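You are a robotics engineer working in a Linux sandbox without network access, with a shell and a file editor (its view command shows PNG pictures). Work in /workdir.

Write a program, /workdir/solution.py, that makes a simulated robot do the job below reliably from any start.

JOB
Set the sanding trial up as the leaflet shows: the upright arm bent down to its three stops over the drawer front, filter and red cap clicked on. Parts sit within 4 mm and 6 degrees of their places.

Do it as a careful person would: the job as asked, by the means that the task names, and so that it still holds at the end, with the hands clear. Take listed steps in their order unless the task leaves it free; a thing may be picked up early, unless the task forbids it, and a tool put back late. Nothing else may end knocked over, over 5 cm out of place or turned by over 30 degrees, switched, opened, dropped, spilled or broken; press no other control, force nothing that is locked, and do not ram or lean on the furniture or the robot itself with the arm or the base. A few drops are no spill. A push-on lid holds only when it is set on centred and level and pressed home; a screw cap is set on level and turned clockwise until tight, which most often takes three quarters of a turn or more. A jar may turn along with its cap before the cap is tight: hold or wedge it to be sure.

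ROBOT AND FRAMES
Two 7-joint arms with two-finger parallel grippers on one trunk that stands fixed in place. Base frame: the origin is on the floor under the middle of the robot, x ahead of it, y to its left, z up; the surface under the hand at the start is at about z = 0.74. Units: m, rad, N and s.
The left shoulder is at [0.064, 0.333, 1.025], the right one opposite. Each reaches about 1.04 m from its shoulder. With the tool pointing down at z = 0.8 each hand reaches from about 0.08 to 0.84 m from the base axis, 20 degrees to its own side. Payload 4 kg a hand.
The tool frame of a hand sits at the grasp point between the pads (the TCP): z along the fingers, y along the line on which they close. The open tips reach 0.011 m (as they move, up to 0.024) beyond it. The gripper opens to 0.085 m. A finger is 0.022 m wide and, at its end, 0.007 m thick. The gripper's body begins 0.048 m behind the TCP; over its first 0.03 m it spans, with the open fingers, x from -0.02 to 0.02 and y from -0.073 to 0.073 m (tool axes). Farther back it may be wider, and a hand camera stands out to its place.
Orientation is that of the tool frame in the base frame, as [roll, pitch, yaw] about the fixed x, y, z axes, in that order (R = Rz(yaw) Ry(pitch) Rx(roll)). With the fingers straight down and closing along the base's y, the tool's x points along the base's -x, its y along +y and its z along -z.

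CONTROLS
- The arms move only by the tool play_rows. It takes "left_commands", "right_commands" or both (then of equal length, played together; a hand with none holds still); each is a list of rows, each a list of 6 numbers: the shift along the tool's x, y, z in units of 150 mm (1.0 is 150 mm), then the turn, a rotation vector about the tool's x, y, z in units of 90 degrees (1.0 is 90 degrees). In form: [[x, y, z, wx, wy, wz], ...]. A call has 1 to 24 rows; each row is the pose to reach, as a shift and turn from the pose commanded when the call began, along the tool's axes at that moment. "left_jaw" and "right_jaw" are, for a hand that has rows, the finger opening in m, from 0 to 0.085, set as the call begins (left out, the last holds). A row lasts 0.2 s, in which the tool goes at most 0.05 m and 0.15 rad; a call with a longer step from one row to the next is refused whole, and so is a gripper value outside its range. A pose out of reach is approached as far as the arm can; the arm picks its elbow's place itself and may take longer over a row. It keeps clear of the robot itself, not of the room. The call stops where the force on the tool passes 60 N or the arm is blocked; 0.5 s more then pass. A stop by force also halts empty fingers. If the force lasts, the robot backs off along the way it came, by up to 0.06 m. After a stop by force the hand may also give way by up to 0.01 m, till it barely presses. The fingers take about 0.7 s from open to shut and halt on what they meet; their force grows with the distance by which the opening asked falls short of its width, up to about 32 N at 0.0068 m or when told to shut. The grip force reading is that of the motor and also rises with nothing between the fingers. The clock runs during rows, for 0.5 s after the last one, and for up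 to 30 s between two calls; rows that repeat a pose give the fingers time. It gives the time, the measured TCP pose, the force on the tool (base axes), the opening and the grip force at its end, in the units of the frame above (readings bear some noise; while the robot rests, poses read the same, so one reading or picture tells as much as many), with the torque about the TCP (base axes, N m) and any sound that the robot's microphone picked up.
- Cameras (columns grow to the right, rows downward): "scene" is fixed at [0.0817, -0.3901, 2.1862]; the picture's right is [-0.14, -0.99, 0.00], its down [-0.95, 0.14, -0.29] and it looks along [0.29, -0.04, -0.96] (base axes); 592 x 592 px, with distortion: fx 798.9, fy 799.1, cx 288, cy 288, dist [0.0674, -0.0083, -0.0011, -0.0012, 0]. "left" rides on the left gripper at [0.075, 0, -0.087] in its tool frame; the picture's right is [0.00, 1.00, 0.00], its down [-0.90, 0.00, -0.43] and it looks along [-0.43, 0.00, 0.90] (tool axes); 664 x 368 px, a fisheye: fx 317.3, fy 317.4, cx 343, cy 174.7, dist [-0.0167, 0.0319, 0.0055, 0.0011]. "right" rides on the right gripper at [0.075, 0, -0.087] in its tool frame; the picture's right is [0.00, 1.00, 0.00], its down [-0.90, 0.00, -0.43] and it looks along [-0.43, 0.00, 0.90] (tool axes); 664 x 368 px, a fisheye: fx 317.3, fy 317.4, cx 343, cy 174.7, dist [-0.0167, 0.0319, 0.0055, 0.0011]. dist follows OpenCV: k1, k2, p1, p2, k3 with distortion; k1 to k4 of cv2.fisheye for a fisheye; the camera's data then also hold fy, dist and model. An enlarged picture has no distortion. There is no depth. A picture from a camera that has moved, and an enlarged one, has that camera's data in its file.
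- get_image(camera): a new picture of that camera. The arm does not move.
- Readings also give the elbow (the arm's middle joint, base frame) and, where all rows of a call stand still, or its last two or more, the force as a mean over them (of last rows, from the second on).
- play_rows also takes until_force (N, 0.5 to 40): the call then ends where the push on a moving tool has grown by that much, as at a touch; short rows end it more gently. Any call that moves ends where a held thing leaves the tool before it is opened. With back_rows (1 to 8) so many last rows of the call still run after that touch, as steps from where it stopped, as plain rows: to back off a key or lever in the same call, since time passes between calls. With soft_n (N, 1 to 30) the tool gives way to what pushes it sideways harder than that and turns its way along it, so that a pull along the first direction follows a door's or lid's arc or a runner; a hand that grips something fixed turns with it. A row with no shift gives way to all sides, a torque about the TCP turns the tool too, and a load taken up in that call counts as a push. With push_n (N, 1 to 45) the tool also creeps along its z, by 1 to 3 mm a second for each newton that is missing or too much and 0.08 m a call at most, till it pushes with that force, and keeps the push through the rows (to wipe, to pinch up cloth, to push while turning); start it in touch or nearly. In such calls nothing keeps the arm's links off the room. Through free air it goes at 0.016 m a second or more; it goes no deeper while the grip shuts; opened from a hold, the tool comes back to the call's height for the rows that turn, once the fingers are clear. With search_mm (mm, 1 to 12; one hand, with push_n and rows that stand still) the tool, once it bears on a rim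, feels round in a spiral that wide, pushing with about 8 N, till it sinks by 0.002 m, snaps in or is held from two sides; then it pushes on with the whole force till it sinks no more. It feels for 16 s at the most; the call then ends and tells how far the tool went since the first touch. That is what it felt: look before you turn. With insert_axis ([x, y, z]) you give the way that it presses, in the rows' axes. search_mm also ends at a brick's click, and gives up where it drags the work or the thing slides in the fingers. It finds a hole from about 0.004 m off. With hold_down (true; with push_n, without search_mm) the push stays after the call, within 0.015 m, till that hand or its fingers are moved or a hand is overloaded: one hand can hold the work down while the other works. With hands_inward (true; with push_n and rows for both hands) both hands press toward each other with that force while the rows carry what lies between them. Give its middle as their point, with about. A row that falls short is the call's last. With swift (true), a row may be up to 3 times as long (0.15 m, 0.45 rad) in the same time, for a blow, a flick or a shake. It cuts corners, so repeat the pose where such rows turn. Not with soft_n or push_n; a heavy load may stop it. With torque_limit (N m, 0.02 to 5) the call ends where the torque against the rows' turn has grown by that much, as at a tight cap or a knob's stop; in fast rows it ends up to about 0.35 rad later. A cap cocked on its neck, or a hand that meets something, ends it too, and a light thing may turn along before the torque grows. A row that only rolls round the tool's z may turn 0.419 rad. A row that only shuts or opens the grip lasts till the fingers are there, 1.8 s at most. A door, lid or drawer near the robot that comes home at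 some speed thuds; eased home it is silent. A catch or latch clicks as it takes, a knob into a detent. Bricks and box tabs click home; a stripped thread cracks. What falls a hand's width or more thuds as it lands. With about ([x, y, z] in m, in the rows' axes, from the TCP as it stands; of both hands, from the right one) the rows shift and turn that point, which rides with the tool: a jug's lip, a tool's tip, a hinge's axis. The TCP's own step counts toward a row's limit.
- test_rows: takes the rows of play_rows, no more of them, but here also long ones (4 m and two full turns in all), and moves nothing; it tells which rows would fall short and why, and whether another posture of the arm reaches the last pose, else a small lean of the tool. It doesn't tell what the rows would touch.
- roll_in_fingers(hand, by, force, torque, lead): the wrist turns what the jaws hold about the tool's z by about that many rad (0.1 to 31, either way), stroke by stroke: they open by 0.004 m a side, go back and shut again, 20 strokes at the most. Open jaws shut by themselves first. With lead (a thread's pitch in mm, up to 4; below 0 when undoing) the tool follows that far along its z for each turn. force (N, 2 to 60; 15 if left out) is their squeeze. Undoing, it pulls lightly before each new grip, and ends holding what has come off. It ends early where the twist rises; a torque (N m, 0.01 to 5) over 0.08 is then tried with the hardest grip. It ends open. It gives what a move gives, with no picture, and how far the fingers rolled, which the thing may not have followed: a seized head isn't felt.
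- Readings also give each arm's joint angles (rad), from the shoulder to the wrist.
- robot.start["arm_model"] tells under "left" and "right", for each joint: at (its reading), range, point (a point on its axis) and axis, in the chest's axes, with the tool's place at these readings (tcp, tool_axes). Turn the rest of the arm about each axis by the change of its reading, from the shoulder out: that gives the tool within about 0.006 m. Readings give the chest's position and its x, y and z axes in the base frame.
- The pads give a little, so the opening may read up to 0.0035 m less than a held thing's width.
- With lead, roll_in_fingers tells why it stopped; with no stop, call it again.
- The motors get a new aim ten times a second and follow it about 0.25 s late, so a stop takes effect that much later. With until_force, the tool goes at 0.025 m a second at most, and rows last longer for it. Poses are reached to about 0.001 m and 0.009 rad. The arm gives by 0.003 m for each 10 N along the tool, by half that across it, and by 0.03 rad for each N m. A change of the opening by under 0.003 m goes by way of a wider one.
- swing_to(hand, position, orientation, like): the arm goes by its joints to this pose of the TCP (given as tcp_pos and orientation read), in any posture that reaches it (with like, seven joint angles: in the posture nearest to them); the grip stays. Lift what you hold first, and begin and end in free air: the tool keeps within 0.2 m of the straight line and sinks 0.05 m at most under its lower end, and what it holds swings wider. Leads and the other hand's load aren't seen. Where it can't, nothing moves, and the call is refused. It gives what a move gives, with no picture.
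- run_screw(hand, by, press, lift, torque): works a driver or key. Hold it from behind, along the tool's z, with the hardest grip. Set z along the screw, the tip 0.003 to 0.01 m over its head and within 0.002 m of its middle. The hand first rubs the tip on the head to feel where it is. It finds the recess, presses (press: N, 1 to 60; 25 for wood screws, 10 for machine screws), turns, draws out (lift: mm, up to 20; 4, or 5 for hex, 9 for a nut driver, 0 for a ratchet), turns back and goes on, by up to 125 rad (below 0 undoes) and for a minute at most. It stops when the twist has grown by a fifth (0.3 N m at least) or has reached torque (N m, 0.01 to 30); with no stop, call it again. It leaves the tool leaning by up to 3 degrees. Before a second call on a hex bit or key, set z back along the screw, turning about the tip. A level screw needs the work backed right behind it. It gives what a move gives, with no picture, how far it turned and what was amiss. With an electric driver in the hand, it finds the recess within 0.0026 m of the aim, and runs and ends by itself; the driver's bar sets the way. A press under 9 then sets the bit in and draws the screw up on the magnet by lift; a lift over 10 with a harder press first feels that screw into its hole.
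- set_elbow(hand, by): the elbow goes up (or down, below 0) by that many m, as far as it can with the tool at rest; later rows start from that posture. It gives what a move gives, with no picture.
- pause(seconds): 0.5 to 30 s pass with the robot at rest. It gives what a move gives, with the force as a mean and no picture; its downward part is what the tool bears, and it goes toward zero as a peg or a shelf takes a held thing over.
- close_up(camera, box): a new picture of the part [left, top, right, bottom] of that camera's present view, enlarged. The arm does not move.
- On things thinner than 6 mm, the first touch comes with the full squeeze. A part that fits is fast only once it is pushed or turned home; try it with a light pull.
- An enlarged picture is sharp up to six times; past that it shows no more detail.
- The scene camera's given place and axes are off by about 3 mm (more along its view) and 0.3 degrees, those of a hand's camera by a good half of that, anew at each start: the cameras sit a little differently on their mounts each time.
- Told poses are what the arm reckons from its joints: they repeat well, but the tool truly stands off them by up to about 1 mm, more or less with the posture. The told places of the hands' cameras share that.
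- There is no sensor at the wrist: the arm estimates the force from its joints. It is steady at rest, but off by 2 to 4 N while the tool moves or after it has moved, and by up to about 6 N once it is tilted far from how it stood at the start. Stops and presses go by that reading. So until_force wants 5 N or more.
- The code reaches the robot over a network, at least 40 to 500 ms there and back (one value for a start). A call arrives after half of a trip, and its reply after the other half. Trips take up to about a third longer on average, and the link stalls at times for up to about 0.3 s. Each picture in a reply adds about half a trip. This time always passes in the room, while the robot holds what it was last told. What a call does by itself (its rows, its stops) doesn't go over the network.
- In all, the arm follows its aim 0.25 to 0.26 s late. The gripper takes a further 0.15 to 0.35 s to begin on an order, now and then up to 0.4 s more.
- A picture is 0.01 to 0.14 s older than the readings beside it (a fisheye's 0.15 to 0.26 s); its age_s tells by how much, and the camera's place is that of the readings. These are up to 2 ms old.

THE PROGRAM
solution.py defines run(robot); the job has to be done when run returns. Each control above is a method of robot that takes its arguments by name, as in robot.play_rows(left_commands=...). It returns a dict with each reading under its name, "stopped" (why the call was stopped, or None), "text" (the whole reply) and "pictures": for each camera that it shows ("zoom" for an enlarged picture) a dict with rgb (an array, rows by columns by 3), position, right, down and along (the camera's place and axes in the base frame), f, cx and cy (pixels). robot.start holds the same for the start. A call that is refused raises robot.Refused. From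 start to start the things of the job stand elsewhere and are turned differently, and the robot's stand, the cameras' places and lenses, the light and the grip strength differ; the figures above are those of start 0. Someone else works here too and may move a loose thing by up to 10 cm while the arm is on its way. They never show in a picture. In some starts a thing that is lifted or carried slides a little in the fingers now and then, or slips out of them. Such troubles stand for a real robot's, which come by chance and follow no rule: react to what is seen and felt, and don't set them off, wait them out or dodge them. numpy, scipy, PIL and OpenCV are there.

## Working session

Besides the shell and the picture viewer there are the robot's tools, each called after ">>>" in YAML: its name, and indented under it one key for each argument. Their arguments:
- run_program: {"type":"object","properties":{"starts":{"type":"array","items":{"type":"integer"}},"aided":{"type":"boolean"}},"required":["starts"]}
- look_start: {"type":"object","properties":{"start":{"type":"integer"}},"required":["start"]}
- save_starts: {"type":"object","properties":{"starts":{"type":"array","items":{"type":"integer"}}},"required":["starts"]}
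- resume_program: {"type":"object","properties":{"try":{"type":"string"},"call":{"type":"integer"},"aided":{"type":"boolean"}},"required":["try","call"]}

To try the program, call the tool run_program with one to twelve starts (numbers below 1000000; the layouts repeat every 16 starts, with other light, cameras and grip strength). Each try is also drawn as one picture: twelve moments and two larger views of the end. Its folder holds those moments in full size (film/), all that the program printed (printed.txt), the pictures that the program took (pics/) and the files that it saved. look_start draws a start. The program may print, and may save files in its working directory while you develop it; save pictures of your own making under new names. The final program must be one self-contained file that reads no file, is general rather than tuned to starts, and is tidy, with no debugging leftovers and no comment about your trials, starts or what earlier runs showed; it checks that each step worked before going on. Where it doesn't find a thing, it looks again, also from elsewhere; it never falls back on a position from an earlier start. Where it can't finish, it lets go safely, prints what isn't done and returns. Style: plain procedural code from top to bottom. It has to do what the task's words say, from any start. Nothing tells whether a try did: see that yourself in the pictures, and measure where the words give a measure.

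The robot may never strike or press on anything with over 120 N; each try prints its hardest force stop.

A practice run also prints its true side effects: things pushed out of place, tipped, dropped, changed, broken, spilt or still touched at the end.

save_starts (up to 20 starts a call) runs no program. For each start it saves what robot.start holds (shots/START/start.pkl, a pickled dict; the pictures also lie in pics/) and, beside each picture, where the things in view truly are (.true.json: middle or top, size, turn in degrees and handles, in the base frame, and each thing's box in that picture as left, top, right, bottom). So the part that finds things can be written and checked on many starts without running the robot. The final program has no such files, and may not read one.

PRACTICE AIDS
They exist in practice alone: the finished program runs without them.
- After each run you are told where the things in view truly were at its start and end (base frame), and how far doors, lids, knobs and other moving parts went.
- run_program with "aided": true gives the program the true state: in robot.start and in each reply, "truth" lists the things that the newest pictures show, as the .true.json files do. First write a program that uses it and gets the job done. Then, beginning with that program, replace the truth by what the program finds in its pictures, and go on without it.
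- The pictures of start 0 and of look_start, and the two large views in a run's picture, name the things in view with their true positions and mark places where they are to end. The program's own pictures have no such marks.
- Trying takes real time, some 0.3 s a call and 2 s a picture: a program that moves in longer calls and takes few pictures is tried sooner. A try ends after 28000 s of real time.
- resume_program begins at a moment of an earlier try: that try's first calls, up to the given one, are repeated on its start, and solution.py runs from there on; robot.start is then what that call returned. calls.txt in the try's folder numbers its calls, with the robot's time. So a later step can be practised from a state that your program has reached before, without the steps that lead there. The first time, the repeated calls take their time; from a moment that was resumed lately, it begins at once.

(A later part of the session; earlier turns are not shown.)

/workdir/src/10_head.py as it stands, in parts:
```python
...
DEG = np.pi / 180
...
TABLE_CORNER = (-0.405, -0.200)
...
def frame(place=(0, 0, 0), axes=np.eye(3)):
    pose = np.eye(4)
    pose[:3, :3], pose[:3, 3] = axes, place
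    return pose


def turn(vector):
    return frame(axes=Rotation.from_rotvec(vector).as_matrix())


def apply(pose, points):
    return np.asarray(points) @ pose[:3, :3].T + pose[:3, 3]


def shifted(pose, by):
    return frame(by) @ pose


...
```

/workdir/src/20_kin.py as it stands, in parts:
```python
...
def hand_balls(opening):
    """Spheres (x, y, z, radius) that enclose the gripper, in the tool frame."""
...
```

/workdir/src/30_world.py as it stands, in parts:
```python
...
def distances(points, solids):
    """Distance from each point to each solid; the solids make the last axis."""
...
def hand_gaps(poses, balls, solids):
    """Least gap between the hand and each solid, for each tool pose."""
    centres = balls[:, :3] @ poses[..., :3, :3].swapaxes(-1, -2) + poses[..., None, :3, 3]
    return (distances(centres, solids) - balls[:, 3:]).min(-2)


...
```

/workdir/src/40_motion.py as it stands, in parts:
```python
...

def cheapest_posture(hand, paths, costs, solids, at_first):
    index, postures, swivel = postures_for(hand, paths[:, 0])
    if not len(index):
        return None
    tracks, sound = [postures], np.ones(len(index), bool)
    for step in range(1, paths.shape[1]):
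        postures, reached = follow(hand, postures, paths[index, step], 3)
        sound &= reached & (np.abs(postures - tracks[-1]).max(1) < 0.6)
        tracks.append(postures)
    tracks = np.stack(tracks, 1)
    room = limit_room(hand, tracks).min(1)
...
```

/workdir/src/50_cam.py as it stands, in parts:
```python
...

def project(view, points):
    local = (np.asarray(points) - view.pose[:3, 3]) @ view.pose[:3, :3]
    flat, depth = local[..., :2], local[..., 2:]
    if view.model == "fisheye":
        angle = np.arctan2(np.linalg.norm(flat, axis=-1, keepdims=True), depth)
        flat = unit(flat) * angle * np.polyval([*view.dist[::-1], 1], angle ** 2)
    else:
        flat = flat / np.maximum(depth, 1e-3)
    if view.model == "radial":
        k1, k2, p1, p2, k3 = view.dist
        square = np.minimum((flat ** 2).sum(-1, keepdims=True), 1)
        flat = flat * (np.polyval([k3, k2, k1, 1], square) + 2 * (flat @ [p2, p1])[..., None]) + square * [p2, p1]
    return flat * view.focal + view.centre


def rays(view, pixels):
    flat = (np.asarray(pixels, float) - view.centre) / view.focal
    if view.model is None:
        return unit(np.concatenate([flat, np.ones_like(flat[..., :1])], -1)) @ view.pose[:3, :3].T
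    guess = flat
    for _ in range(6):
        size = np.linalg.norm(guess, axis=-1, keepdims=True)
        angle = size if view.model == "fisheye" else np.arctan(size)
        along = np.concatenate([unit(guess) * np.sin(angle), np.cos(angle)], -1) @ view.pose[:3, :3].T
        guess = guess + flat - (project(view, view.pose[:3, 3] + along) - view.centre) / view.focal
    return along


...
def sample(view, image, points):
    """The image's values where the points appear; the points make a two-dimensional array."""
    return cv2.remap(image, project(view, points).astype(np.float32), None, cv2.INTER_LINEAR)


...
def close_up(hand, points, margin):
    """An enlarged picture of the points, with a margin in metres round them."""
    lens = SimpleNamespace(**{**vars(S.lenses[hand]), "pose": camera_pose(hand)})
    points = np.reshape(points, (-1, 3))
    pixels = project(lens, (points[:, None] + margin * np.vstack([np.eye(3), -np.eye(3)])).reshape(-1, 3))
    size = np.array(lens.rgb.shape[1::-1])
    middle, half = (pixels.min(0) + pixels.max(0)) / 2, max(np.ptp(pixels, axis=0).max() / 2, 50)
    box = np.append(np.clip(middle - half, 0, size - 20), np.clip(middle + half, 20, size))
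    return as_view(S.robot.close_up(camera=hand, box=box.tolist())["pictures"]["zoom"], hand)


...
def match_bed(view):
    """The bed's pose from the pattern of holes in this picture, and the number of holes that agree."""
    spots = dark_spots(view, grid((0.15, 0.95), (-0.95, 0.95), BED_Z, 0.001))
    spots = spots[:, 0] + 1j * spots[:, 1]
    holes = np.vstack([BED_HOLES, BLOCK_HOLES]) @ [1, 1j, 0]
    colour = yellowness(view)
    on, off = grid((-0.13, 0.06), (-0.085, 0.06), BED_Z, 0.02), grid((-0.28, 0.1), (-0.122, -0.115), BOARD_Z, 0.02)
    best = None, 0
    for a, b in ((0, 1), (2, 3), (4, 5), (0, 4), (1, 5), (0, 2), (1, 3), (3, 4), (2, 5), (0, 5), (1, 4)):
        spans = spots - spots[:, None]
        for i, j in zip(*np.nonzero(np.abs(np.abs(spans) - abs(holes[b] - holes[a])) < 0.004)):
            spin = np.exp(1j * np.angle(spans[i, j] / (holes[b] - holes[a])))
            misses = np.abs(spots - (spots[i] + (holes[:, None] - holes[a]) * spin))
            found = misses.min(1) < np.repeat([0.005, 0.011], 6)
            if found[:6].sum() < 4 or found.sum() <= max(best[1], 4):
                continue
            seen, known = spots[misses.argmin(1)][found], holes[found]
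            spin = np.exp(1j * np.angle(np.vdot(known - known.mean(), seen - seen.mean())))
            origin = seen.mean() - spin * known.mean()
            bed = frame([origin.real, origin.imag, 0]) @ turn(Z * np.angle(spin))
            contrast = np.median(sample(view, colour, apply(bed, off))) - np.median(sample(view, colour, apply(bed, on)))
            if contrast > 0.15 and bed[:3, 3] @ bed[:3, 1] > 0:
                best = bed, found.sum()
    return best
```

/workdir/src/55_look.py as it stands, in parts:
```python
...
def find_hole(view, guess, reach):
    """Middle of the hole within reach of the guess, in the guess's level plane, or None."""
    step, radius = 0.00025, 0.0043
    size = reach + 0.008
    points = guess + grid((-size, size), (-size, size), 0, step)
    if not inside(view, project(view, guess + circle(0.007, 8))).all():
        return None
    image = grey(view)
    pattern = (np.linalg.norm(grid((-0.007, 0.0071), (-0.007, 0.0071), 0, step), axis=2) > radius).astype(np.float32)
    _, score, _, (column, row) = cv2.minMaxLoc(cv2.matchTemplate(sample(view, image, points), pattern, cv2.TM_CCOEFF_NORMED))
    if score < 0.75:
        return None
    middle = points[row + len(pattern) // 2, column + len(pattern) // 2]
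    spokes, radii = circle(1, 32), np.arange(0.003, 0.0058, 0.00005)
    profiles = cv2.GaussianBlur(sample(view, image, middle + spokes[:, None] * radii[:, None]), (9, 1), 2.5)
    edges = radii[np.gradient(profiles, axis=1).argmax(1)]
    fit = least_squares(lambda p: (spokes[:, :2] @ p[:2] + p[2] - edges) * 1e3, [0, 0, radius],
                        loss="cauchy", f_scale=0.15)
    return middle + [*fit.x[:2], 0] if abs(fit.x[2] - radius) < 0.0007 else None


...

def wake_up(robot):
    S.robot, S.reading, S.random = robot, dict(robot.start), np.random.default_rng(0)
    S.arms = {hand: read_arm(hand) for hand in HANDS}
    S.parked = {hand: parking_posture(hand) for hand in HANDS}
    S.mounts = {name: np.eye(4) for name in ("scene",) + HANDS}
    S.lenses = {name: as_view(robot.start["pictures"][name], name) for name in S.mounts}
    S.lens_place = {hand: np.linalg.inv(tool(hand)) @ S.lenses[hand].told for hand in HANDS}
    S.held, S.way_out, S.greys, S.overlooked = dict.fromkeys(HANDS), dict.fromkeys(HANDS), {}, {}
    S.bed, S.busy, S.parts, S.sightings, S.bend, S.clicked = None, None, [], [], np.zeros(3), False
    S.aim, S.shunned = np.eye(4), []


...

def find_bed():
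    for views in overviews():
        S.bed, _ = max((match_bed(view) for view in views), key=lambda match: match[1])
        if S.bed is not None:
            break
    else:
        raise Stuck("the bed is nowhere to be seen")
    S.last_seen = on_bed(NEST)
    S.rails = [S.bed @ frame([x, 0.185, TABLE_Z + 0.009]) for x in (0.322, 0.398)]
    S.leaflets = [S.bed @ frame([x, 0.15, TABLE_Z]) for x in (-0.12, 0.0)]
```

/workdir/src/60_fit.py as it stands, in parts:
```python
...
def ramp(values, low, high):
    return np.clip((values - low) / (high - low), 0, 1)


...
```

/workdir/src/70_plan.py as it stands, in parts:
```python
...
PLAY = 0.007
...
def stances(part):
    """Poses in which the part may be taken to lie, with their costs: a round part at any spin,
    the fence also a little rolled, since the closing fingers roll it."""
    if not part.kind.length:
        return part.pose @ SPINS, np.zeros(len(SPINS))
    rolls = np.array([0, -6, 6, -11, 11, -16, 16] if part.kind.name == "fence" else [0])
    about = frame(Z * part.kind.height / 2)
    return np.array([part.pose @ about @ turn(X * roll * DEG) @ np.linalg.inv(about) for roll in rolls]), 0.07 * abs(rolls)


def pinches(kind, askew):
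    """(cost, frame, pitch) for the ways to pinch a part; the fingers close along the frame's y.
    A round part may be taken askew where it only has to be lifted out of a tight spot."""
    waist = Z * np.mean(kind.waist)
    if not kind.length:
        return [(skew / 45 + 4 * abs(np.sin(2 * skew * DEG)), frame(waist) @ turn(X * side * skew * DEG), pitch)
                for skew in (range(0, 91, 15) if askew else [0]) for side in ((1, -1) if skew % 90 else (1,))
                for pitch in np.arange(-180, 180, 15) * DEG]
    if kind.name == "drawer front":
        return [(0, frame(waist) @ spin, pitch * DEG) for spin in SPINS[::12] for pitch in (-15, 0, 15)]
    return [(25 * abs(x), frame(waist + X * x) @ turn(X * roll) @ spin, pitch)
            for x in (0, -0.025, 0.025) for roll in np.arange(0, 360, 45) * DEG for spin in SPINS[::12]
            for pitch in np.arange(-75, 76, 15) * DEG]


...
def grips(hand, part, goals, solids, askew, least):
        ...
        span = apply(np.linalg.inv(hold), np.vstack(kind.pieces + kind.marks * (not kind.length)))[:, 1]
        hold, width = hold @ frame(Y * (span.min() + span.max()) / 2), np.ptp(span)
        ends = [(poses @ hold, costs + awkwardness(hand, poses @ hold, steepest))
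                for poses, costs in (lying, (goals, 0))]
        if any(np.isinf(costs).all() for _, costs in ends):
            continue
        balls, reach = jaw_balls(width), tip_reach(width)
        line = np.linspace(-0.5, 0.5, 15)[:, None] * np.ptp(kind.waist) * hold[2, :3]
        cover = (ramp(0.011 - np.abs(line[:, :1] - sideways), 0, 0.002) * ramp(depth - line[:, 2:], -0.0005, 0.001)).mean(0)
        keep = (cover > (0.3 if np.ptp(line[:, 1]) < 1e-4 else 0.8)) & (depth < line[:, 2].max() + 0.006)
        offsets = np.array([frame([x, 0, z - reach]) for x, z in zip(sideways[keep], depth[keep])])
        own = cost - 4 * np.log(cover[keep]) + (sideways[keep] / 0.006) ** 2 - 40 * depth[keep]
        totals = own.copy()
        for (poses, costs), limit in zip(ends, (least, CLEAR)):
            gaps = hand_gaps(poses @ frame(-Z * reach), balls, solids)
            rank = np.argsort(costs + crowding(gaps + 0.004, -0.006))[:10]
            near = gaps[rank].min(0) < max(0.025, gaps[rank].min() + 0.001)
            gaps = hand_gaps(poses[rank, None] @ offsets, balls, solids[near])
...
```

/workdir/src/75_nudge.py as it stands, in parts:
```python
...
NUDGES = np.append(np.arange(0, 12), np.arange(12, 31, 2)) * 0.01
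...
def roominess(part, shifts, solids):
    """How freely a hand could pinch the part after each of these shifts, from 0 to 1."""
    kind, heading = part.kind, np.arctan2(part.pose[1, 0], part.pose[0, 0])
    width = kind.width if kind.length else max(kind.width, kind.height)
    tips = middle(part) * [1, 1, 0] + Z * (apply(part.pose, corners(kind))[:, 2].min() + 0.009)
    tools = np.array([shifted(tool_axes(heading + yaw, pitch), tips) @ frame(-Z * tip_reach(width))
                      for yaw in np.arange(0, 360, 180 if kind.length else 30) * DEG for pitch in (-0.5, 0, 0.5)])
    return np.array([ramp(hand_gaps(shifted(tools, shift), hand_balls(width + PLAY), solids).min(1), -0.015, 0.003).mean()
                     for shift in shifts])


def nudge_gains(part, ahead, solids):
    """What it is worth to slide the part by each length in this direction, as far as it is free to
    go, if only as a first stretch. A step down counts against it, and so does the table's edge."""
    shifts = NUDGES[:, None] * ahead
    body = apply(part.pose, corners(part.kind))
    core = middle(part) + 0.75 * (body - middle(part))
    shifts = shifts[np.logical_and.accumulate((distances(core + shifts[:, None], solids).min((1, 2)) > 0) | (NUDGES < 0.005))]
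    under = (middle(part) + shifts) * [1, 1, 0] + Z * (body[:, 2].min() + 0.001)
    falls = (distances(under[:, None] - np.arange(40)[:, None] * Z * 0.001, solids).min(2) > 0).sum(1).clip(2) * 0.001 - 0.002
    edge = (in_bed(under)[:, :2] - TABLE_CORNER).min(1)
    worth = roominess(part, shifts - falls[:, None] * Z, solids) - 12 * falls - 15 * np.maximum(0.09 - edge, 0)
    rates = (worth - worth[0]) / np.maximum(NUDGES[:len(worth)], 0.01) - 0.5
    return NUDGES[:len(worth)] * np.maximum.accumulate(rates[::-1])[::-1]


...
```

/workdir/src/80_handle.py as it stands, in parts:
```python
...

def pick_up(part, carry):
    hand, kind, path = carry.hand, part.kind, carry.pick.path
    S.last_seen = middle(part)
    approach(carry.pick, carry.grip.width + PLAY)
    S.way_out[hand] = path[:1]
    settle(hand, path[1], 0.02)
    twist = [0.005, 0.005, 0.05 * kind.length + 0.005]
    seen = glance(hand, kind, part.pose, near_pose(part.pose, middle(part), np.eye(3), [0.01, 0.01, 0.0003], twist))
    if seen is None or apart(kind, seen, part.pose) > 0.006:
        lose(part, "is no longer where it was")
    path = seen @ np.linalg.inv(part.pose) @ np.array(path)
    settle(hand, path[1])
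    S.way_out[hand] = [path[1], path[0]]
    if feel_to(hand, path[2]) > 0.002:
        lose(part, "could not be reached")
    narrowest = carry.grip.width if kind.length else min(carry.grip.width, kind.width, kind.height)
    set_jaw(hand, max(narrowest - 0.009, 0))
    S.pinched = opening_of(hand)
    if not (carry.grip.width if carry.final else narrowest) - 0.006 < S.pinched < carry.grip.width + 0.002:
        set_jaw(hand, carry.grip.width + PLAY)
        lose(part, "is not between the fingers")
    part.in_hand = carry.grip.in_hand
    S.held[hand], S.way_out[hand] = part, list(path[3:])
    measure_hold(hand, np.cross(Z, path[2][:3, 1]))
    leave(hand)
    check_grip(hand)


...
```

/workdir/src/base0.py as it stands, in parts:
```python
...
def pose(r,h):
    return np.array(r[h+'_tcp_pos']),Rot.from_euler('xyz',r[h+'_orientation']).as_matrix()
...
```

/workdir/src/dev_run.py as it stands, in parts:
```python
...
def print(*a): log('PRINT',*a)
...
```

```bash
cd /workdir && cat src/60_fit.py src/65_find.py; cat mk.sh dev.sh my/drys.sh
```

```text
# ---------------------------------------------------------------- measuring a part

def ramp(values, low, high):
    return np.clip((values - low) / (high - low), 0, 1)


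def likeness(view, colour):
    """An image that steps up by about one on the way into a thing of this colour. Colours are
    taken relative to the grey of the bed."""
    if colour not in view.maps:
        raw = cv2.GaussianBlur(view.rgb.astype(np.float32), (0, 0), 1.2 if view.model is None else 0.6)
        red, green, blue = np.moveaxis(np.log((raw + 4) / S.greys[view.name]), 2, 0)
        warm, yellow = red - green, green - blue
        golden = ramp(yellow - 1.3 * warm, 0.25, 0.5)
        view.maps[colour] = {
            "orange": lambda: ramp(warm, 0.28, 0.52) * ramp(yellow - 0.68 * warm, -0.15, 0) * (1 - golden),
            "red": lambda: ramp(warm, 0.35, 0.7) * ramp(0.68 * warm - yellow, -0.1, 0.05),
            "gold": lambda: np.maximum(golden, ramp(raw[..., :2].min(2), 235, 250)),
            "white": lambda: 2 * np.maximum(green, -0.4) - 6 * np.clip(yellow - 0.1, 0, 0.2),
            "black": lambda: np.maximum(-1.2 * green, -0.2) - 2.5 * np.clip(yellow, 0, 0.35),
            "cream": lambda: ramp(yellow, 0.03, 0.06) * ramp(yellow, 0.24, 0.16) * ramp(green, -0.6, -0.3),
            "pale": lambda: ramp(yellow, 0.34, 0.24) * ramp(green, -0.9, -0.6),
            "paper": lambda: ramp(yellow, 0.3, 0.12),
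            "beech": lambda: 2 * warm + 2 * yellow + green,
            "any": lambda: np.dstack([green, 2 * warm, 2 * yellow]),
        }[colour]().astype(np.float32)
    return view.maps[colour]


def outline(view, pieces, pose):
    """Points of the part that lie on its outline in this view, with the outline's normals."""
    points, normals = [], []
    for piece in pieces:
        pixels = project(view, apply(pose, piece))
        hull = cv2.convexHull(pixels.astype(np.float32), returnPoints=False)[:, 0]
        sides = pixels[np.roll(hull, -1)] - pixels[hull]
        ends = np.append(0, np.cumsum(np.linalg.norm(sides, axis=1) ** 0.8 + 1e-6))
        side, share = np.divmod(np.interp((np.arange(72) + 0.5) / 72 * ends[-1], ends, np.arange(len(ends))), 1)
        side = side.astype(int)
        points.append(piece[hull[side]] + share[:, None] * (piece[np.roll(hull, -1)[side]] - piece[hull[side]]))
        normals.append(unit(sides[side] @ [[0, -1], [1, 0]]))
    return np.vstack(points), np.vstack(normals)


def profiles_across(view, colour, places, normals, reach):
    """How much the likeness drops, going outward, at offsets within reach of each place. Also
    returns those offsets, the places' pixels, and the pixels per metre there."""
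    pixels = project(view, places)
    scale = view.focal[0] / np.linalg.norm(places - view.pose[:3, 3], axis=1)
    half = max(0.0004, 1.5 / scale.mean())
    offsets = np.linspace(-1, 1, 61) * (reach + half)
    probes = pixels[:, None] + normals[:, None] * (scale[:, None] * offsets)[..., None]
    values = cv2.remap(likeness(view, colour), probes.astype(np.float32), None, cv2.INTER_LINEAR,
                       borderMode=cv2.BORDER_REPLICATE)
    span = max(1, int(round(half / (offsets[1] - offsets[0]))))
    drops = cv2.blur(values[:, :-2 * span] - values[:, 2 * span:], (span // 2 * 2 + 1, 1))
    return drops, offsets[span:-span], pixels, scale


def find_edges(view, kind, pose, reach):
    """For points on the part's outline, the strongest edge within reach along the normal."""
    points, normals = outline(view, kind.pieces, pose)
    drops, offsets, pixels, scale = profiles_across(view, kind.colour, apply(pose, points), normals, reach)
    miss = offsets[(drops * (1 - 0.2 * (offsets / offsets[-1]) ** 2)).argmax(1)]
    shown = inside(view, pixels, 3)
    return SimpleNamespace(points=points, normals=normals, scale=scale, miss=miss, shown=shown,
                           targets=pixels + normals * (scale * miss)[:, None],
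                           weights=ramp(drops.max(1), 0.1, 0.35) * shown)


def support(view, kind, pose):
    """The share of the part's outline that the picture bears out."""
    edges = find_edges(view, kind, pose, 0.003 if view.model else 0.0015)
    near = np.exp(-(edges.miss / max(0.0006, 1.5 / edges.scale.mean())) ** 2)
    return (edges.weights * near).sum() / max(edges.shown.sum(), 0.6 * len(near))


def pleat_support(view, pose):
    """The share of the filter's side, between its black ends, that shows as pale pleats."""
    facing = unit(apply(np.linalg.inv(pose), view.pose[:3, 3]) * [1, 1, 0])
    rim = np.array([apply(turn(Z * angle), 0.014 * facing) for angle in np.linspace(-0.7, 0.7, 9)])
    side = rim + np.linspace(0.016, 0.039, 8)[:, None, None] * Z
    return sample(view, likeness(view, "pale"), apply(pose, side)).mean()


def mark_support(view, kind, pose):
    """Above zero if the pins, the hole or the pleats show where this pose would have them, else below."""
    if kind.name == "filter":
        return pleat_support(view, pose) - 0.7
    if not kind.marks:
        return 0.0
    points, normals = outline(view, kind.marks, pose)
    drops, _, pixels, _ = profiles_across(view, "any", apply(pose, points), normals, 0.0007)
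    body = cv2.convexHull(project(view, apply(pose, kind.pieces[0])).astype(np.float32))
    beyond = np.array([cv2.pointPolygonTest(body, pixel.tolist(), True) < -4 for pixel in pixels])
    from_below = (view.pose[:3, 3] - pose[:3, 3]) @ pose[:3, 2] < -0.02
    shown = (beyond | from_below) & inside(view, pixels, 3)
    return np.mean(shown * (ramp(np.linalg.norm(drops, axis=2).max(1), 0.1, 0.4) - 0.55))


def fit_pose(views, kind, pose, reaches=(0.012, 0.008, 0.006, 0.004, 0.003, 0.002, 0.001, 0.001), prior=None):
    """Move the pose until the part's outline lies on the edges in all views; the prior, if any,
    gives further residuals for a pose. The arm is not quite where it reckons, so with several
    views each camera may shift a little. Returns the pose and the views so shifted."""
    about = frame(Z * kind.height / 2)
    shifts = np.zeros(2 * len(views))
    damping = np.diag([1e-2] * 3 + [4e-5] * 3 + [1e-2 if len(views) > 1 else 1e6] * len(shifts))

    def moved(change):
        places = (shifts + change[6:]).reshape(-1, 2) * 1e-3
        return (pose @ about @ small_move(change[:6]) @ np.linalg.inv(about),
                [SimpleNamespace(**{**vars(view), "pose": view.pose @ frame([*place, 0])})
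                 for view, place in zip(views, places)])

    def misses(change):
        there, cameras = moved(change)
        rows = [((project(camera, apply(there, edges.points)) - edges.targets) * edges.normals).sum(1)
                / edges.scale * 1e3 for camera, edges in zip(cameras, found)]
        return np.concatenate(rows + [2.5 * (shifts + change[6:]), prior(there) if prior else []])

    for reach in reaches:
        change = np.zeros(len(damping))
        found = [find_edges(camera, kind, pose, reach) for camera in moved(change)[1]]
        weights = np.concatenate([edges.weights for edges in found])
        start = misses(change)
        rates = np.column_stack([(misses(0.1 * step) - start) / 0.1 for step in np.eye(len(change))])
        for spread in np.array([1000, 700, 500, 350, 300, 300]) * reach:
            left = (start + rates @ change)[:len(weights)]
            trust = np.append(weights / (1 + (left / spread) ** 2), np.ones(len(start) - len(weights)))
            change = -np.linalg.solve(rates.T @ (rates * trust[:, None]) + damping, rates.T @ (trust * start))
        pose, cameras = moved(change)
        shifts = shifts + change[6:]
    return pose, cameras


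def near_pose(pose, place, axes, shift, twist):
    """A prior: the point of the part at that place stays within about shift (m), and the part
    turns by about twist (rad) at most, along and about each of the given axes."""
    local = apply(np.linalg.inv(pose), place)
    return lambda there: np.append((apply(there, local) - place) @ axes / shift,
                                   pose[:3, :3] @ turn_between(pose, there) @ axes / twist)


def first_guesses(kind, heading):
    """Orientations from which a fit reaches every way in which such a part may lie."""
    if kind.length:
        rolls = range(0, 360, 30) if kind.name == "fence" else (0, -20, 20, -40, 40)
        return [turn(Z * heading) @ turn(X * roll * DEG) for roll in rolls]
    tilt = (40 if kind.name == "ring" else 90) * DEG
    return [np.eye(4), turn(X * np.pi)] + [turn(Z * (heading + yaw)) @ turn(X * tilt)
                                           for yaw in np.arange(0, 360, 45) * DEG]


def tidy_pose(kind, pose):
    """A round part's pose with its y level; one that is all but plumb is taken as plumb."""
    axis, centre = pose[:3, 2], apply(pose, Z * kind.height / 2)
    if kind.length:
        return pose
    tilt = np.arccos(np.clip(abs(axis[2]) if kind.name == "ring" else axis[2], -1, 1))
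    if np.sin(tilt) < np.sin(6 * DEG):
        axes = frame(axes=S.bed[:3, :3]) @ turn(Y * np.pi * (tilt > 1))
    else:
        axis = axis * np.sign(axis[2]) if kind.name == "ring" else axis
        axes = turn(Z * np.arctan2(axis[1], axis[0])) @ turn(Y * tilt)
    return frame(centre) @ axes @ frame(-Z * kind.height / 2)


def rate_fit(views, kind, guess, solids):
    """Fit a resting part from this first pose; returns a score of about one at best, and the pose."""
    pose, cameras = fit_pose(views, kind, guess)
    afloat = distances(apply(pose, corners(kind)), solids).min()
    score = np.mean([support(view, kind, pose) + 0.6 * mark_support(view, kind, pose) for view in cameras])
    return score - 0.25 * ramp(afloat, 0.0015, 0.006), tidy_pose(kind, pose)


def best_fit(views, kind, place, orientations, solids):
    """The likeliest pose of a part seen about there, its score, and its lead over the best fit
    that points another way."""
    fits = [rate_fit(views, kind, frame(place + Z * rise) @ axes @ frame(-eye_catcher(kind, axes)), solids)
            for rise in (-0.008, 0, 0.008) for axes in orientations]
    score, pose = max(fits, key=lambda fit: fit[0])
    shifts = [0 * Z]
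    if kind.length and 0.3 < score < 0.72:
        shifts = [along * pose[:3, 0] + Z * rise for along in (-0.015, 0, 0.015) for rise in (0, 0.015)]
    centre = apply(pose, Z * kind.height / 2)
    fits += [rate_fit(views, kind, frame(centre + shift) @ axes @ frame(-Z * kind.height / 2), solids)
             for shift in shifts for axes in orientations]
    score, pose = max(fits, key=lambda fit: fit[0])
    rival = max([value for value, there in fits if there[:3, 2] @ pose[:3, 2] < np.cos(30 * DEG)], default=0)
    return pose, score, score - rival


# ---------------------------------------------------------------- finding things on the bench

SURVEY_SPOTS = [(0.27, -0.07), (0.2, 0.13), (0.0, 0.08), (-0.02, -0.1), (-0.3, -0.05), (-0.28, 0.1)]
OUTER_SPOTS = [(-0.42, 0.0), (-0.15, 0.0), (0.4, -0.05), (0.4, 0.2), (0.65, -0.08)]
LEAFLET = SimpleNamespace(colour="paper", height=0.0, pieces=[squared((0.21, 0.04, 0)) + Y * 0.04])
RAIL = SimpleNamespace(colour="beech", height=0.0, pieces=[squared((0.023, 0.1, 0.009), (0.023, 0.1, -0.009))])


def look_over(spots):
    """A wide picture of each spot, from another side than the last times."""
    views = []
    for spot in spots:
        origins = S.overlooked.setdefault(spot, [])
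        try:
            hand = go_look(on_bed([*spot, BED_Z] + circle(0.06, 6)), [0.34, 0.40], 20 * DEG, origins[-3:])
        except Trouble:
            continue
        views.append(snapshot(hand))
        origins.append(views[-1].pose[:3, 3])
    return views


def fit_flat(views, shape, guesses):
    """The best score and pose for a thing that can only shift and turn on the table."""
    fits = []
    for guess in guesses:
        prior = near_pose(guess, guess[:3, 3], np.eye(3), [0.1, 0.1, 1e-5], [1e-4, 1e-4, 1])
        pose, cameras = fit_pose(views, shape, guess, (0.02, 0.015, 0.01, 0.006, 0.004, 0.003), prior)
        fits.append((sum(support(view, shape, pose) for view in cameras), pose))
    return max(fits, key=lambda fit: fit[0])


def find_neighbours(views):
    """Measure where the leaflet and the two door rails stand, to keep clear of them."""
    lean = turn(X * 60 * DEG)
    score, pose = fit_flat(views, LEAFLET, [S.bed @ frame([x, y, TABLE_Z]) @ lean
                                            for x in (-0.12, -0.06, 0) for y in (0.155, 0.18, 0.205)])
    if score > 0.6:
        S.leaflets = [pose @ lean.T]
    for i, rail in enumerate(S.rails):
        score, pose = fit_flat(views, RAIL, [rail @ frame([x, y, 0])
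                                             for x in (-0.02, 0, 0.02) for y in (-0.025, 0, 0.025)])
        if score > 0.6:
            S.rails[i] = pose


def blobs(view, kind, look):
    """Patches of the picture that may be a part of this kind, other than the known ones."""
    colour, level, least, most = look
    mask = np.uint8(likeness(view, colour) > 0.45)
    for part in S.parts:
        pixels = project(view, apply(part.pose, corners(part.kind)))
        if part.kind.colour == kind.colour and inside(view, pixels).any():
            hull = cv2.convexHull(np.int32(pixels.round()))
            cv2.polylines(cv2.fillConvexPoly(mask, hull, 0), [hull], True, 0, 3)
    mask = cv2.morphologyEx(mask, cv2.MORPH_OPEN, np.ones((3, 3)))
    tall = leaflet_solids() + sum(link_solids(S.bend), [])
    found = []
    for contour in cv2.findContours(mask, cv2.RETR_LIST, cv2.CHAIN_APPROX_NONE)[0]:
        pixels = contour[:, 0].astype(float)
        if len(pixels) < 12 or not inside(view, pixels, 2).all() or cv2.contourArea(contour, True) > 0:
            continue
        rim = np.float32(at_height(view, pixels, level)[:, :2] * 1e3)
        (x, y), sides, angle = cv2.minAreaRect(rim)
        place = np.array([x / 1e3, y / 1e3, level])
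        sight, local = unit(place - view.pose[:3, 3]), in_bed(place)
        area = cv2.contourArea(rim) * -sight[2]
        if (least < area < most and (max(sides) > 90) == bool(kind.length) and sight[2] < -0.6
                and (local[:2] > np.subtract(TABLE_CORNER, 0.02)).all() and local[1] < (0.36 if local[0] < 0.56 else 0.06)
                and not hidden(view.pose[:3, 3], place + sight * (0.755 - level) / sight[2], tall, 0)[0]):
            found.append(SimpleNamespace(place=place, sight=sight, area=area,
                                         heading=(angle + 90 * (sides[1] > sides[0])) * DEG))
    return found


def candidates(views, kind, look):
    """Places and headings at which a part of this kind seems to lie; the plainest first."""
    found = sorted(sum((blobs(view, kind, look) for view in views), []), key=lambda blob: -blob.area)
    groups = []
    while found:
        near = [np.linalg.norm(blob.place - found[0].place) < max(0.02, kind.length / 3, 0.7 * kind.width)
                for blob in found]
        groups.append([blob for blob, close in zip(found, near) if close])
        found = [blob for blob, close in zip(found, near) if not close]
    places = []
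    for group in sorted(groups, key=lambda group: -sum(blob.area for blob in group)):
        across = [np.eye(3) - 0.98 * np.outer(blob.sight, blob.sight) for blob in group]
        places.append((np.linalg.solve(sum(across), sum(a @ blob.place for a, blob in zip(across, group))),
                       group[0].heading))
    return places


def measure(kind, place, orientations, skip=()):
    """The pose of the part seen about there, from two or three close views; None if it isn't there."""
    points = place + apply(orientations[0], circle(0.012, 4) + np.outer([1, 0, -1, 0], X * 0.4 * kind.length))
    views = []
    for slant in np.array([33, 45, 45]) * DEG:
        hand = go_look(points, [0.22, 0.28, 0.33], slant, [view.pose[:3, 3] for view in views], skip=skip)
        views.append(close_up(hand, points, 0.035 if max(kind.height, kind.width) > 0.04 else 0.025))
        if len(views) > 1:
            pose, score, lead = best_fit(views, kind, place, orientations, scene_solids(skip))
            if score < 0.35 or (score > 0.72 and lead > 0.1):
                break
    return pose if score > 0.58 else None


def is_known(kind, place):
    return any(part.kind is kind and distances(place, [part_solid(part)])[0] < 0.006 for part in S.parts)


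def missing(kind):
    return kind.count - sum(part.kind is kind for part in S.parts)


def take_stock(views):
    """Measure the parts that these wide pictures show and that are not yet known."""
    queue = []
    for kind in KINDS.values():
        for rarity, look in enumerate(kind.looks):
            fresh = [spot for spot in candidates(views, kind, look) if not is_known(kind, spot[0])]
            queue += [(max(rank + 1 - missing(kind), 0) + rarity / 2, -in_bed(place)[0], kind, place, heading)
                      for rank, (place, heading) in enumerate(fresh[:missing(kind) + 3])]
    for _, _, kind, place, heading in sorted(queue, key=lambda entry: entry[:2]):
        if missing(kind) and not is_known(kind, place):
            try:
                pose = measure(kind, place, first_guesses(kind, heading))
            except Trouble:
                continue
            if pose is not None and not is_known(kind, apply(pose, Z * kind.height / 2)):
                S.parts.append(SimpleNamespace(kind=kind, pose=pose, placed=False, in_hand=None, nudged=0 * X))


def search_for(kind):
    """Look for the missing parts of this kind: first round where one was last seen, then everywhere."""
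    x, y, _ = np.round(in_bed(S.last_seen), 2)
    for spots in ([(x, y), (x, y)], SURVEY_SPOTS, SURVEY_SPOTS + OUTER_SPOTS):
        take_stock(look_over(spots))
        if not missing(kind):
            return
    if not parts_of(kind, False):
        raise Stuck(f"a {kind.name} is nowhere to be seen")


#!/bin/bash
# usage: mk.sh [dev file ...]
cd /workdir; cat src/[0-9]*.py "$@" > solution.py; python3 -c "import ast;ast.parse(open('/workdir/solution.py').read())"
#!/bin/bash
cd /workdir; ./mk.sh src/dev_log.py src/dev_run.py "$@"
#!/bin/bash
# dry runs (I or I:J or I:J:x,y,yaw), summary of carries that are not final
cd /workdir; export OMP_NUM_THREADS=1 OPENBLAS_NUM_THREADS=1
printf "%s\n" "$@" | xargs -P2 -I{} timeout 400 python3 my/dry.py {}
for i in "$@"; do echo -n "$i: "; grep "PICK\|PRINT\|Error\|END$" /tmp/d$i/log.txt | grep -v " final " | sed -E 's/\[ *([0-9]+)\|[^]]*\] PICK (.{3})[a-z ]*\[[^]]*\] (.)[a-z]* (.)[a-z]* ([0-9>]*) .*/\2:\3\4\5/; s/\[ *([0-9]+)\|[^]]*\] END/\1s/; s/\[[^]]*\] PRINT//; s/The sanding trial is set up./OK/' | head -9 | tr '\n' ' '; echo; done
```

```bash
cd /workdir && python3 - <<'E'
p='src/70_plan.py'
s=open(p).read()
old=s[s.index("    rolls = np.array([0, -6, 6"):s.index("def pinches")]
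new='''    most = 0 if part.kind.name != "fence" else 11 if abs(part.pose[2, 0]) > 0.9 else 16
    rolls = np.array([roll for roll in (0, -6, 6, -11, 11, -16, 16) if abs(roll) <= most])
    about = frame(Z * part.kind.height / 2)
    poses = [part.pose @ about @ turn(X * roll * DEG) @ np.linalg.inv(about) for roll in rolls]
    return np.array(poses), 0.07 * abs(rolls)


'''
s=s.replace(old,new)
open(p,'w').write(s)
E
./dev.sh; time my/drys.sh 0 1 2 3 4 5 6 7 8 9 10 11 12 13 14 15
```

```text
0: cap:rs15>75 cap:rs15>15  OK 46s 
1: fen:ls15>75 dog:ls15>1  OK 65s 
2: fen:ls15>75 cap:rs15>75 cap:rs15>15  OK 93s 
3:  OK 48s 
4:  OK 45s 
5: fen:ls15>75  OK 63s 
6:  OK 37s 
7:  OK 40s 
8: fen:ls30>60  OK 60s 
9: dog:ls0>0  OK 40s 
10: fen:ls15>75 cap:rs30>30  OK 67s 
11:  OK 44s 
12:  OK 42s 
13: dog:rs4>4  OK 51s 
14: fen:rs19>75 dog:rs20>15  OK 47s 
15: dog:rs0>0  OK 59s 
real	7m36.554s
user	13m53.535s
sys	0m35.548s
```

```bash
cd /workdir && awk 'length>120 {print FILENAME":"FNR": "length}' src/[0-9]*.py; python3 - <<'E'
import ast,collections,builtins
src=''.join(open(f).read() for f in sorted(__import__('glob').glob('/workdir/src/[0-9]*.py')))
t=ast.parse(src)
top=collections.Counter()
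for n in t.body:
    if isinstance(n,(ast.FunctionDef,ast.ClassDef)): top[n.name]+=1
    elif isinstance(n,ast.Assign):
        for x in ast.walk(n):
            if isinstance(x,ast.Name) and isinstance(x.ctx,ast.Store) and any(x in list(ast.walk(tg)) for tg in n.targets): top[x.id]+=1
print('dups',[k for k,v in top.items() if v>1])
loads=collections.Counter(x.id for x in ast.walk(t) if isinstance(x,ast.Name) and isinstance(x.ctx,ast.Load))
print('unused top',[k for k in top if not loads[k]])
for f in t.body:
    if isinstance(f,ast.FunctionDef):
        st={x.id for x in ast.walk(f) if isinstance(x,ast.Name) and isinstance(x.ctx,ast.Store)}|{a.arg for g in ast.walk(f) if isinstance(g,(ast.FunctionDef,ast.Lambda)) for a in g.args.args}
        ld={x.id for x in ast.walk(f) if isinstance(x,ast.Name) and isinstance(x.ctx,ast.Load)}
        sh=st&(set(top)|set(dir(builtins)))-{'_'}
        un=st-ld-{'_'}
        inner={g.name for g in ast.walk(f) if isinstance(g,ast.FunctionDef)}
        undefined=ld-st-set(top)-set(dir(builtins))-inner-{'np','cv2','SimpleNamespace','least_squares','dijkstra','Rotation','trouble'}
        if sh or un or undefined: print(f.name,'shadows',sh or '','unused',un or '','undef',undefined or '')
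print('no docstring:',[f.name for f in t.body if isinstance(f,ast.FunctionDef) and not ast.get_docstring(f) and f.end_lineno-f.lineno>8])
E
```

```text
src/50_cam.py:130: 121
src/55_look.py:49: 125
src/65_find.py:69: 122
src/70_plan.py:129: 124
src/75_nudge.py:15: 122
src/75_nudge.py:25: 126
src/75_nudge.py:27: 126
dups []
unused top ['run']
on_bed shadows  unused  undef {'points'}
turned shadows  unused  undef {'profile'}
squared shadows  unused  undef {'profile'}
glide shadows  unused  undef {'options'}
close_up shadows {'middle'} unused  undef 
find_hole shadows {'middle'} unused  undef 
push_down shadows  unused  undef {'options'}
no docstring: ['cheapest_posture', 'project', 'rays', 'wake_up', 'find_bed', 'pick_up']
```

```bash
cd /workdir && cp -r src bak/src_023pre && python3 - <<'E'
def rep(p, old, new):
    p='src/'+p; s=open(p).read(); assert s.count(old)==1,(p,old,s.count(old)); open(p,'w').write(s.replace(old,new))
rep('50_cam.py','''            contrast = np.median(sample(view, colour, apply(bed, off))) - np.median(sample(view, colour, apply(bed, on)))
            if contrast > 0.15 and''','''            board, face = (np.median(sample(view, colour, apply(bed, points))) for points in (off, on))
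            if board - face > 0.15 and''')
rep('50_cam.py','''    middle, half = (pixels.min(0) + pixels.max(0)) / 2, max(np.ptp(pixels, axis=0).max() / 2, 50)
    box = np.append(np.clip(middle - half, 0, size - 20), np.clip(middle + half, 20, size))''','''    centre, half = (pixels.min(0) + pixels.max(0)) / 2, max(np.ptp(pixels, axis=0).max() / 2, 50)
    box = np.append(np.clip(centre - half, 0, size - 20), np.clip(centre + half, 20, size))''')
rep('50_cam.py','''def project(view, points):
''','''def project(view, points):
    """The pixels at which the points appear."""
''')
rep('50_cam.py','''def rays(view, pixels):
''','''def rays(view, pixels):
    """The directions in which the pixels look."""
''')
rep('55_look.py','''    _, score, _, (column, row) = cv2.minMaxLoc(cv2.matchTemplate(sample(view, image, points), pattern, cv2.TM_CCOEFF_NORMED))
''','''    scores = cv2.matchTemplate(sample(view, image, points), pattern, cv2.TM_CCOEFF_NORMED)
    _, score, _, (column, row) = cv2.minMaxLoc(scores)
''')
rep('55_look.py','''    middle = points[row''','''    centre = points[row''')
rep('55_look.py','''image, middle + spokes''','''image, centre + spokes''')
rep('55_look.py','''    return middle + [*fit''','''    return centre + [*fit''')
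rep('55_look.py','''def wake_up(robot):
''','''def wake_up(robot):
    """Start afresh from what the robot tells about itself."""
''')
rep('55_look.py','''def find_bed():
''','''def find_bed():
    """Find the bed, and with it roughly where its neighbours stand."""
''')
rep('65_find.py','''        if (least < area < most and (max(sides) > 90) == bool(kind.length) and sight[2] < -0.6
                and (local[:2] > np.subtract(TABLE_CORNER, 0.02)).all() and local[1] < (0.36 if local[0] < 0.56 else 0.06)
''','''        on_bench = (local[:2] + 0.02 > TABLE_CORNER).all() and local[1] < (0.36 if local[0] < 0.56 else 0.06)
        if (on_bench and least < area < most and (max(sides) > 90) == bool(kind.length) and sight[2] < -0.6
''')
rep('70_plan.py','''        cover = (ramp(0.011 - np.abs(line[:, :1] - sideways), 0, 0.002) * ramp(depth - line[:, 2:], -0.0005, 0.001)).mean(0)
''','''        cover = np.mean(ramp(0.011 - np.abs(line[:, :1] - sideways), 0, 0.002)
                        * ramp(depth - line[:, 2:], -0.0005, 0.001), axis=0)
''')
rep('75_nudge.py','''    return np.array([ramp(hand_gaps(shifted(tools, shift), hand_balls(width + PLAY), solids).min(1), -0.015, 0.003).mean()
                     for shift in shifts])
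''','''    gaps = [hand_gaps(shifted(tools, shift), hand_balls(width + PLAY), solids).min(1) for shift in shifts]
    return ramp(np.array(gaps), -0.015, 0.003).mean(1)
''')
rep('75_nudge.py','''    shifts = shifts[np.logical_and.accumulate((distances(core + shifts[:, None], solids).min((1, 2)) > 0) | (NUDGES < 0.005))]
''','''    free = (distances(core + shifts[:, None], solids).min((1, 2)) > 0) | (NUDGES < 0.005)
    shifts = shifts[np.logical_and.accumulate(free)]
''')
rep('75_nudge.py','''    falls = (distances(under[:, None] - np.arange(40)[:, None] * Z * 0.001, solids).min(2) > 0).sum(1).clip(2) * 0.001 - 0.002
''','''    airy = distances(under[:, None] - np.arange(40)[:, None] * Z * 0.001, solids).min(2) > 0
    falls = np.maximum(airy.sum(1) - 2, 0) * 0.001
''')
rep('40_motion.py','''def cheapest_posture(hand, paths, costs, solids, at_first):
''','''def cheapest_posture(hand, paths, costs, solids, at_first):
    """(whole cost, index of the path, first posture) for this arm's best way along one of the paths."""
''')
rep('80_handle.py','''def pick_up(part, carry):
''','''def pick_up(part, carry):
    """Look at the part once more from close by, pinch it and lift it into free air."""
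''')
E
awk 'length>120 {print FILENAME":"FNR": "length}' src/[0-9]*.py; cat src/dev_run.py src/dev_log.py; ./dev.sh; my/drys.sh 4 13
```

```text
def dump(name):
    d={k:v for k,v in vars(S).items() if k not in('robot','sightings','reading','lenses')}
    d['parts']=[(p.kind.name,p.pose,p.placed) for p in S.parts]; d['held']=dict.fromkeys(HANDS); d['truth']=TRUTH
    d['lenses']={k:SimpleNamespace(**{**vars(v),'rgb':np.broadcast_to(np.uint8(0),v.rgb.shape[:2]+(1,)),'maps':{}}) for k,v in S.lenses.items()}
    pickle.dump(d,open(name,'wb'))
def mm(v): return (np.asarray(v)*1e3).round(1)
def wrap(name,before=None,after=None):
    f=globals()[name]
    def g(*a,**k):
        if before: before(*a,**k)
        r=f(*a,**k)
        if after: after(r,*a,**k)
        return r
    globals()[name]=g
GL=[]
NAMES={'dog':'bench dog','fence':'back fence','drawer front':'primed drawer front','ring':'ring weight','cap':'keeper cap','filter':'dust filter'}
def truth_of(kind,pose):
    c=apply(pose,Z*(0 if kind.name in('dog','fence') else kind.height/2))
    ts=[t for t in vars(S.robot).get('truth',[]) if t['name']==NAMES[kind.name]]
    if not ts: return None
    t=min(ts,key=lambda t:np.linalg.norm(t['centre']-c)); return t['centre']-c,t['tilt']-np.degrees(np.arccos(np.clip(pose[2,2],-1,1)))
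_sup=support; SUP=[]
def support(*a): SUP.append(_sup(*a)); return SUP[-1]
def _gl(r,hand,kind,pose,*a):
    T=tool(hand); c=Z*kind.height/2; p=pose if r is None else r; t=truth_of(kind,p)
    log('  GLANCE' if S.held[hand] is None else '  HOLD',kind.name,'NONE' if r is None else '','tool',mm((apply(p,c)-apply(pose,c))@T[:3,:3]),'rot',np.degrees(pose[:3,:3]@turn_between(pose,p)@T[:3,:3]).round(1),'sup far %.2f near %.2f'%tuple(SUP[-3:-1]),
        *(['err',mm(t[0]@T[:3,:3]),'tilt %.0f'%t[1]] if t else []))
    GL.append((S.robot.n,hand,kind.name,pose,p,T,S.reading[hand+'_opening'])); pickle.dump(GL,open('glances.pkl','wb'))
wrap('glance',after=_gl)
wrap('best_fit',after=lambda r,views,kind,place,*a:log('FIT',kind.name,len(views),in_bed(place),'->',in_bed(apply(r[0],Z*kind.height/2)),(r[0][:3,2]@S.bed[:3,:3]).round(2),'score %.2f lead %.2f'%r[1:]))
_tl=lambda p:np.degrees(np.arccos(np.clip(-p[2,2],-1,1)))
wrap('pick_up',before=lambda part,c:log('PICK',part.kind.name,in_bed(middle(part)),c.hand,'final' if c.final else 'stage','%.0f>%.0f'%(_tl(c.pick.path[2]),_tl(c.put.path[2])),'tip',mm(apply(np.linalg.inv(c.grip.in_hand),Z*tip_reach(c.grip.width))),'w',mm(c.grip.width)))
wrap('nudge',before=lambda part,c:log('NUDGE',part.kind.name,in_bed(middle(part)),c.hand,'by',mm((c.path[6]-c.path[4])[:3,3]@S.bed[:3,:3]),'tilt %.0f'%_tl(c.path[4])))
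wrap('work_free',before=lambda part:log('FREE',part.kind.name,in_bed(middle(part)),(part.pose[:3,2]@S.bed[:3,:3]).round(2)))
wrap('feel_to',after=lambda r,*a,**k:log('  FEEL short',mm(r)))
wrap('bring',after=lambda r,*a:log('  BRING to',in_bed(r[0][:3,3]),'q',joints(a[0]).round(2)))
wrap('insert',after=lambda r,h,k,home:log('  INSERT',k.name,r,'off',mm((tool(h)[:3,3]-home[:3,3])@S.bed[:3,:3]),'clicked',S.clicked))
wrap('seen_in_place',after=lambda r,h,p:log('  SEEN',p.kind.name,r))
wrap('check_places',before=lambda p:(log('CHECK',[x.kind.name for x in p])))
wrap('search_for',before=lambda k:(log('SEARCH',k.name)))
wrap('find_route',after=lambda r,h,*a:S.held[h] is not None and r is not None and log('  ROUTE',len(r),'top %.2f'%chain(h,r)[0][:,2,3].max(),'front %.2f'%in_bed(chain(h,r)[0][:,:3,3])[:,1].min()))
wrap('bend_joint',before=lambda j:(log('BEND',j),dump(f'ck_{S.robot.n}.pkl')))
wrap('carry_one',before=lambda k:(log('CARRY',k.name),dump(f'ck_{S.robot.n}.pkl')))
wrap('get_ready',after=lambda r:(log('READY',S.hands,{k.name:missing(k) for k in KINDS.values() if missing(k)}),dump('state.pkl')))
def print(*a): log('PRINT',*a)
_run=run
def run(robot):
    try: _run(Spy(robot))
    except Exception: log(traceback.format_exc())
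    log('END')
def _risk(h,r):
    tot=0
    for a,b in zip(r,r[1:]):
        x,y,z=in_bed(chain(h,np.linspace(a,b,21))[0][:,:3,3]).T
        p=np.minimum(np.exp(-np.minimum(x+.405,y+.2)/(.35*(z-.74))),1)
        tot+=p.mean()*(np.linalg.norm((a-b)*JOINT_WEIGHTS)+.3)
    return tot
wrap('find_route',after=lambda r,h,*a:S.held[h] is not None and r is not None and log('  RISK %.2f'%_risk(h,r),S.held[h].kind.name,'%d:%.0fs'%(len(r),time.process_time()-_tr[0])),before=lambda *a:_tr.__setitem__(0,time.process_time()))
_tr=[0]
import time, pickle, traceback
_log = open("log.txt", "w")
_t0 = time.time()
np.set_printoptions(precision=4, suppress=True, linewidth=200)
def log(*a):
    _log.write(" ".join([f"[{time.time()-_t0:5.0f}|{S.reading['clock'] if hasattr(S,'reading') else 0:5.0f}]", *map(str,a)])+"\n"); _log.flush()
TRUTH = {}
LIMIT = 1700
class Spy:
    def __init__(self, robot):
        self.robot, self.start, self.Refused, self.n = robot, robot.start, robot.Refused, 0
        self.keep(robot.start)
    def keep(self, r):
        for t in r.get("truth") or []:
            TRUTH[(t["name"], tuple(t["centre"]))] = t
    def __getattr__(self, name):
        def call(**k):
            t = time.time()
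            self.n += 1
            if hasattr(S,'reading') and S.reading['clock']>LIMIT: raise RuntimeError('time limit')
            try:
                r = getattr(self.robot, name)(**k)
            except self.Refused as e:
                self.n -= 1; log(f"#{self.n}", name, "REFUSED", e, k if name=='swing_to' else ''); raise
            self.keep(r)
            if r.get("truth") is not None: self.truth = r["truth"]
            h = k.get("hand") or k.get("camera") or ("left" if "left_commands" in k else "right")
            extra = ""
            if name == "swing_to":
                extra = f"{np.round(k['position'],3)} q {np.round(k['like'],2)} dq {np.abs(np.array(r[h+'_joint angles'])-k['like']).max():.2f}"
            if name == "play_rows":
                extra = f"n{len(k[h+'_commands'])} { {a:b for a,b in k.items() if 'commands' not in a and a!='insert_axis'} } at {in_bed(np.array(r[h+'_tcp_pos'])) if getattr(S,'bed',None) is not None else ''} F {r[h+'_force']} open {r[h+'_opening']} grip {r[h+'_finger_force']}"
            std = ("left_", "right_", "clock", "chest", "truth", "pictures", "text", "stopped", "arm_model", "left joints", "right joints", "taken")
            odd = {a: b for a, b in r.items() if not a.startswith(std) and 'times;' not in a}
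            log(f"#{self.n}", name, h, extra, (r.get("stopped") or "")[:70], odd or "", f"{time.time()-t:.1f}s")
            return r
        return call
4:  OK 33s 
13: dog:rs4>4  OK 56s 
```

```bash
cd /workdir && ./dev.sh && cp -r src bak/src_023
```

```text
(no output)
```

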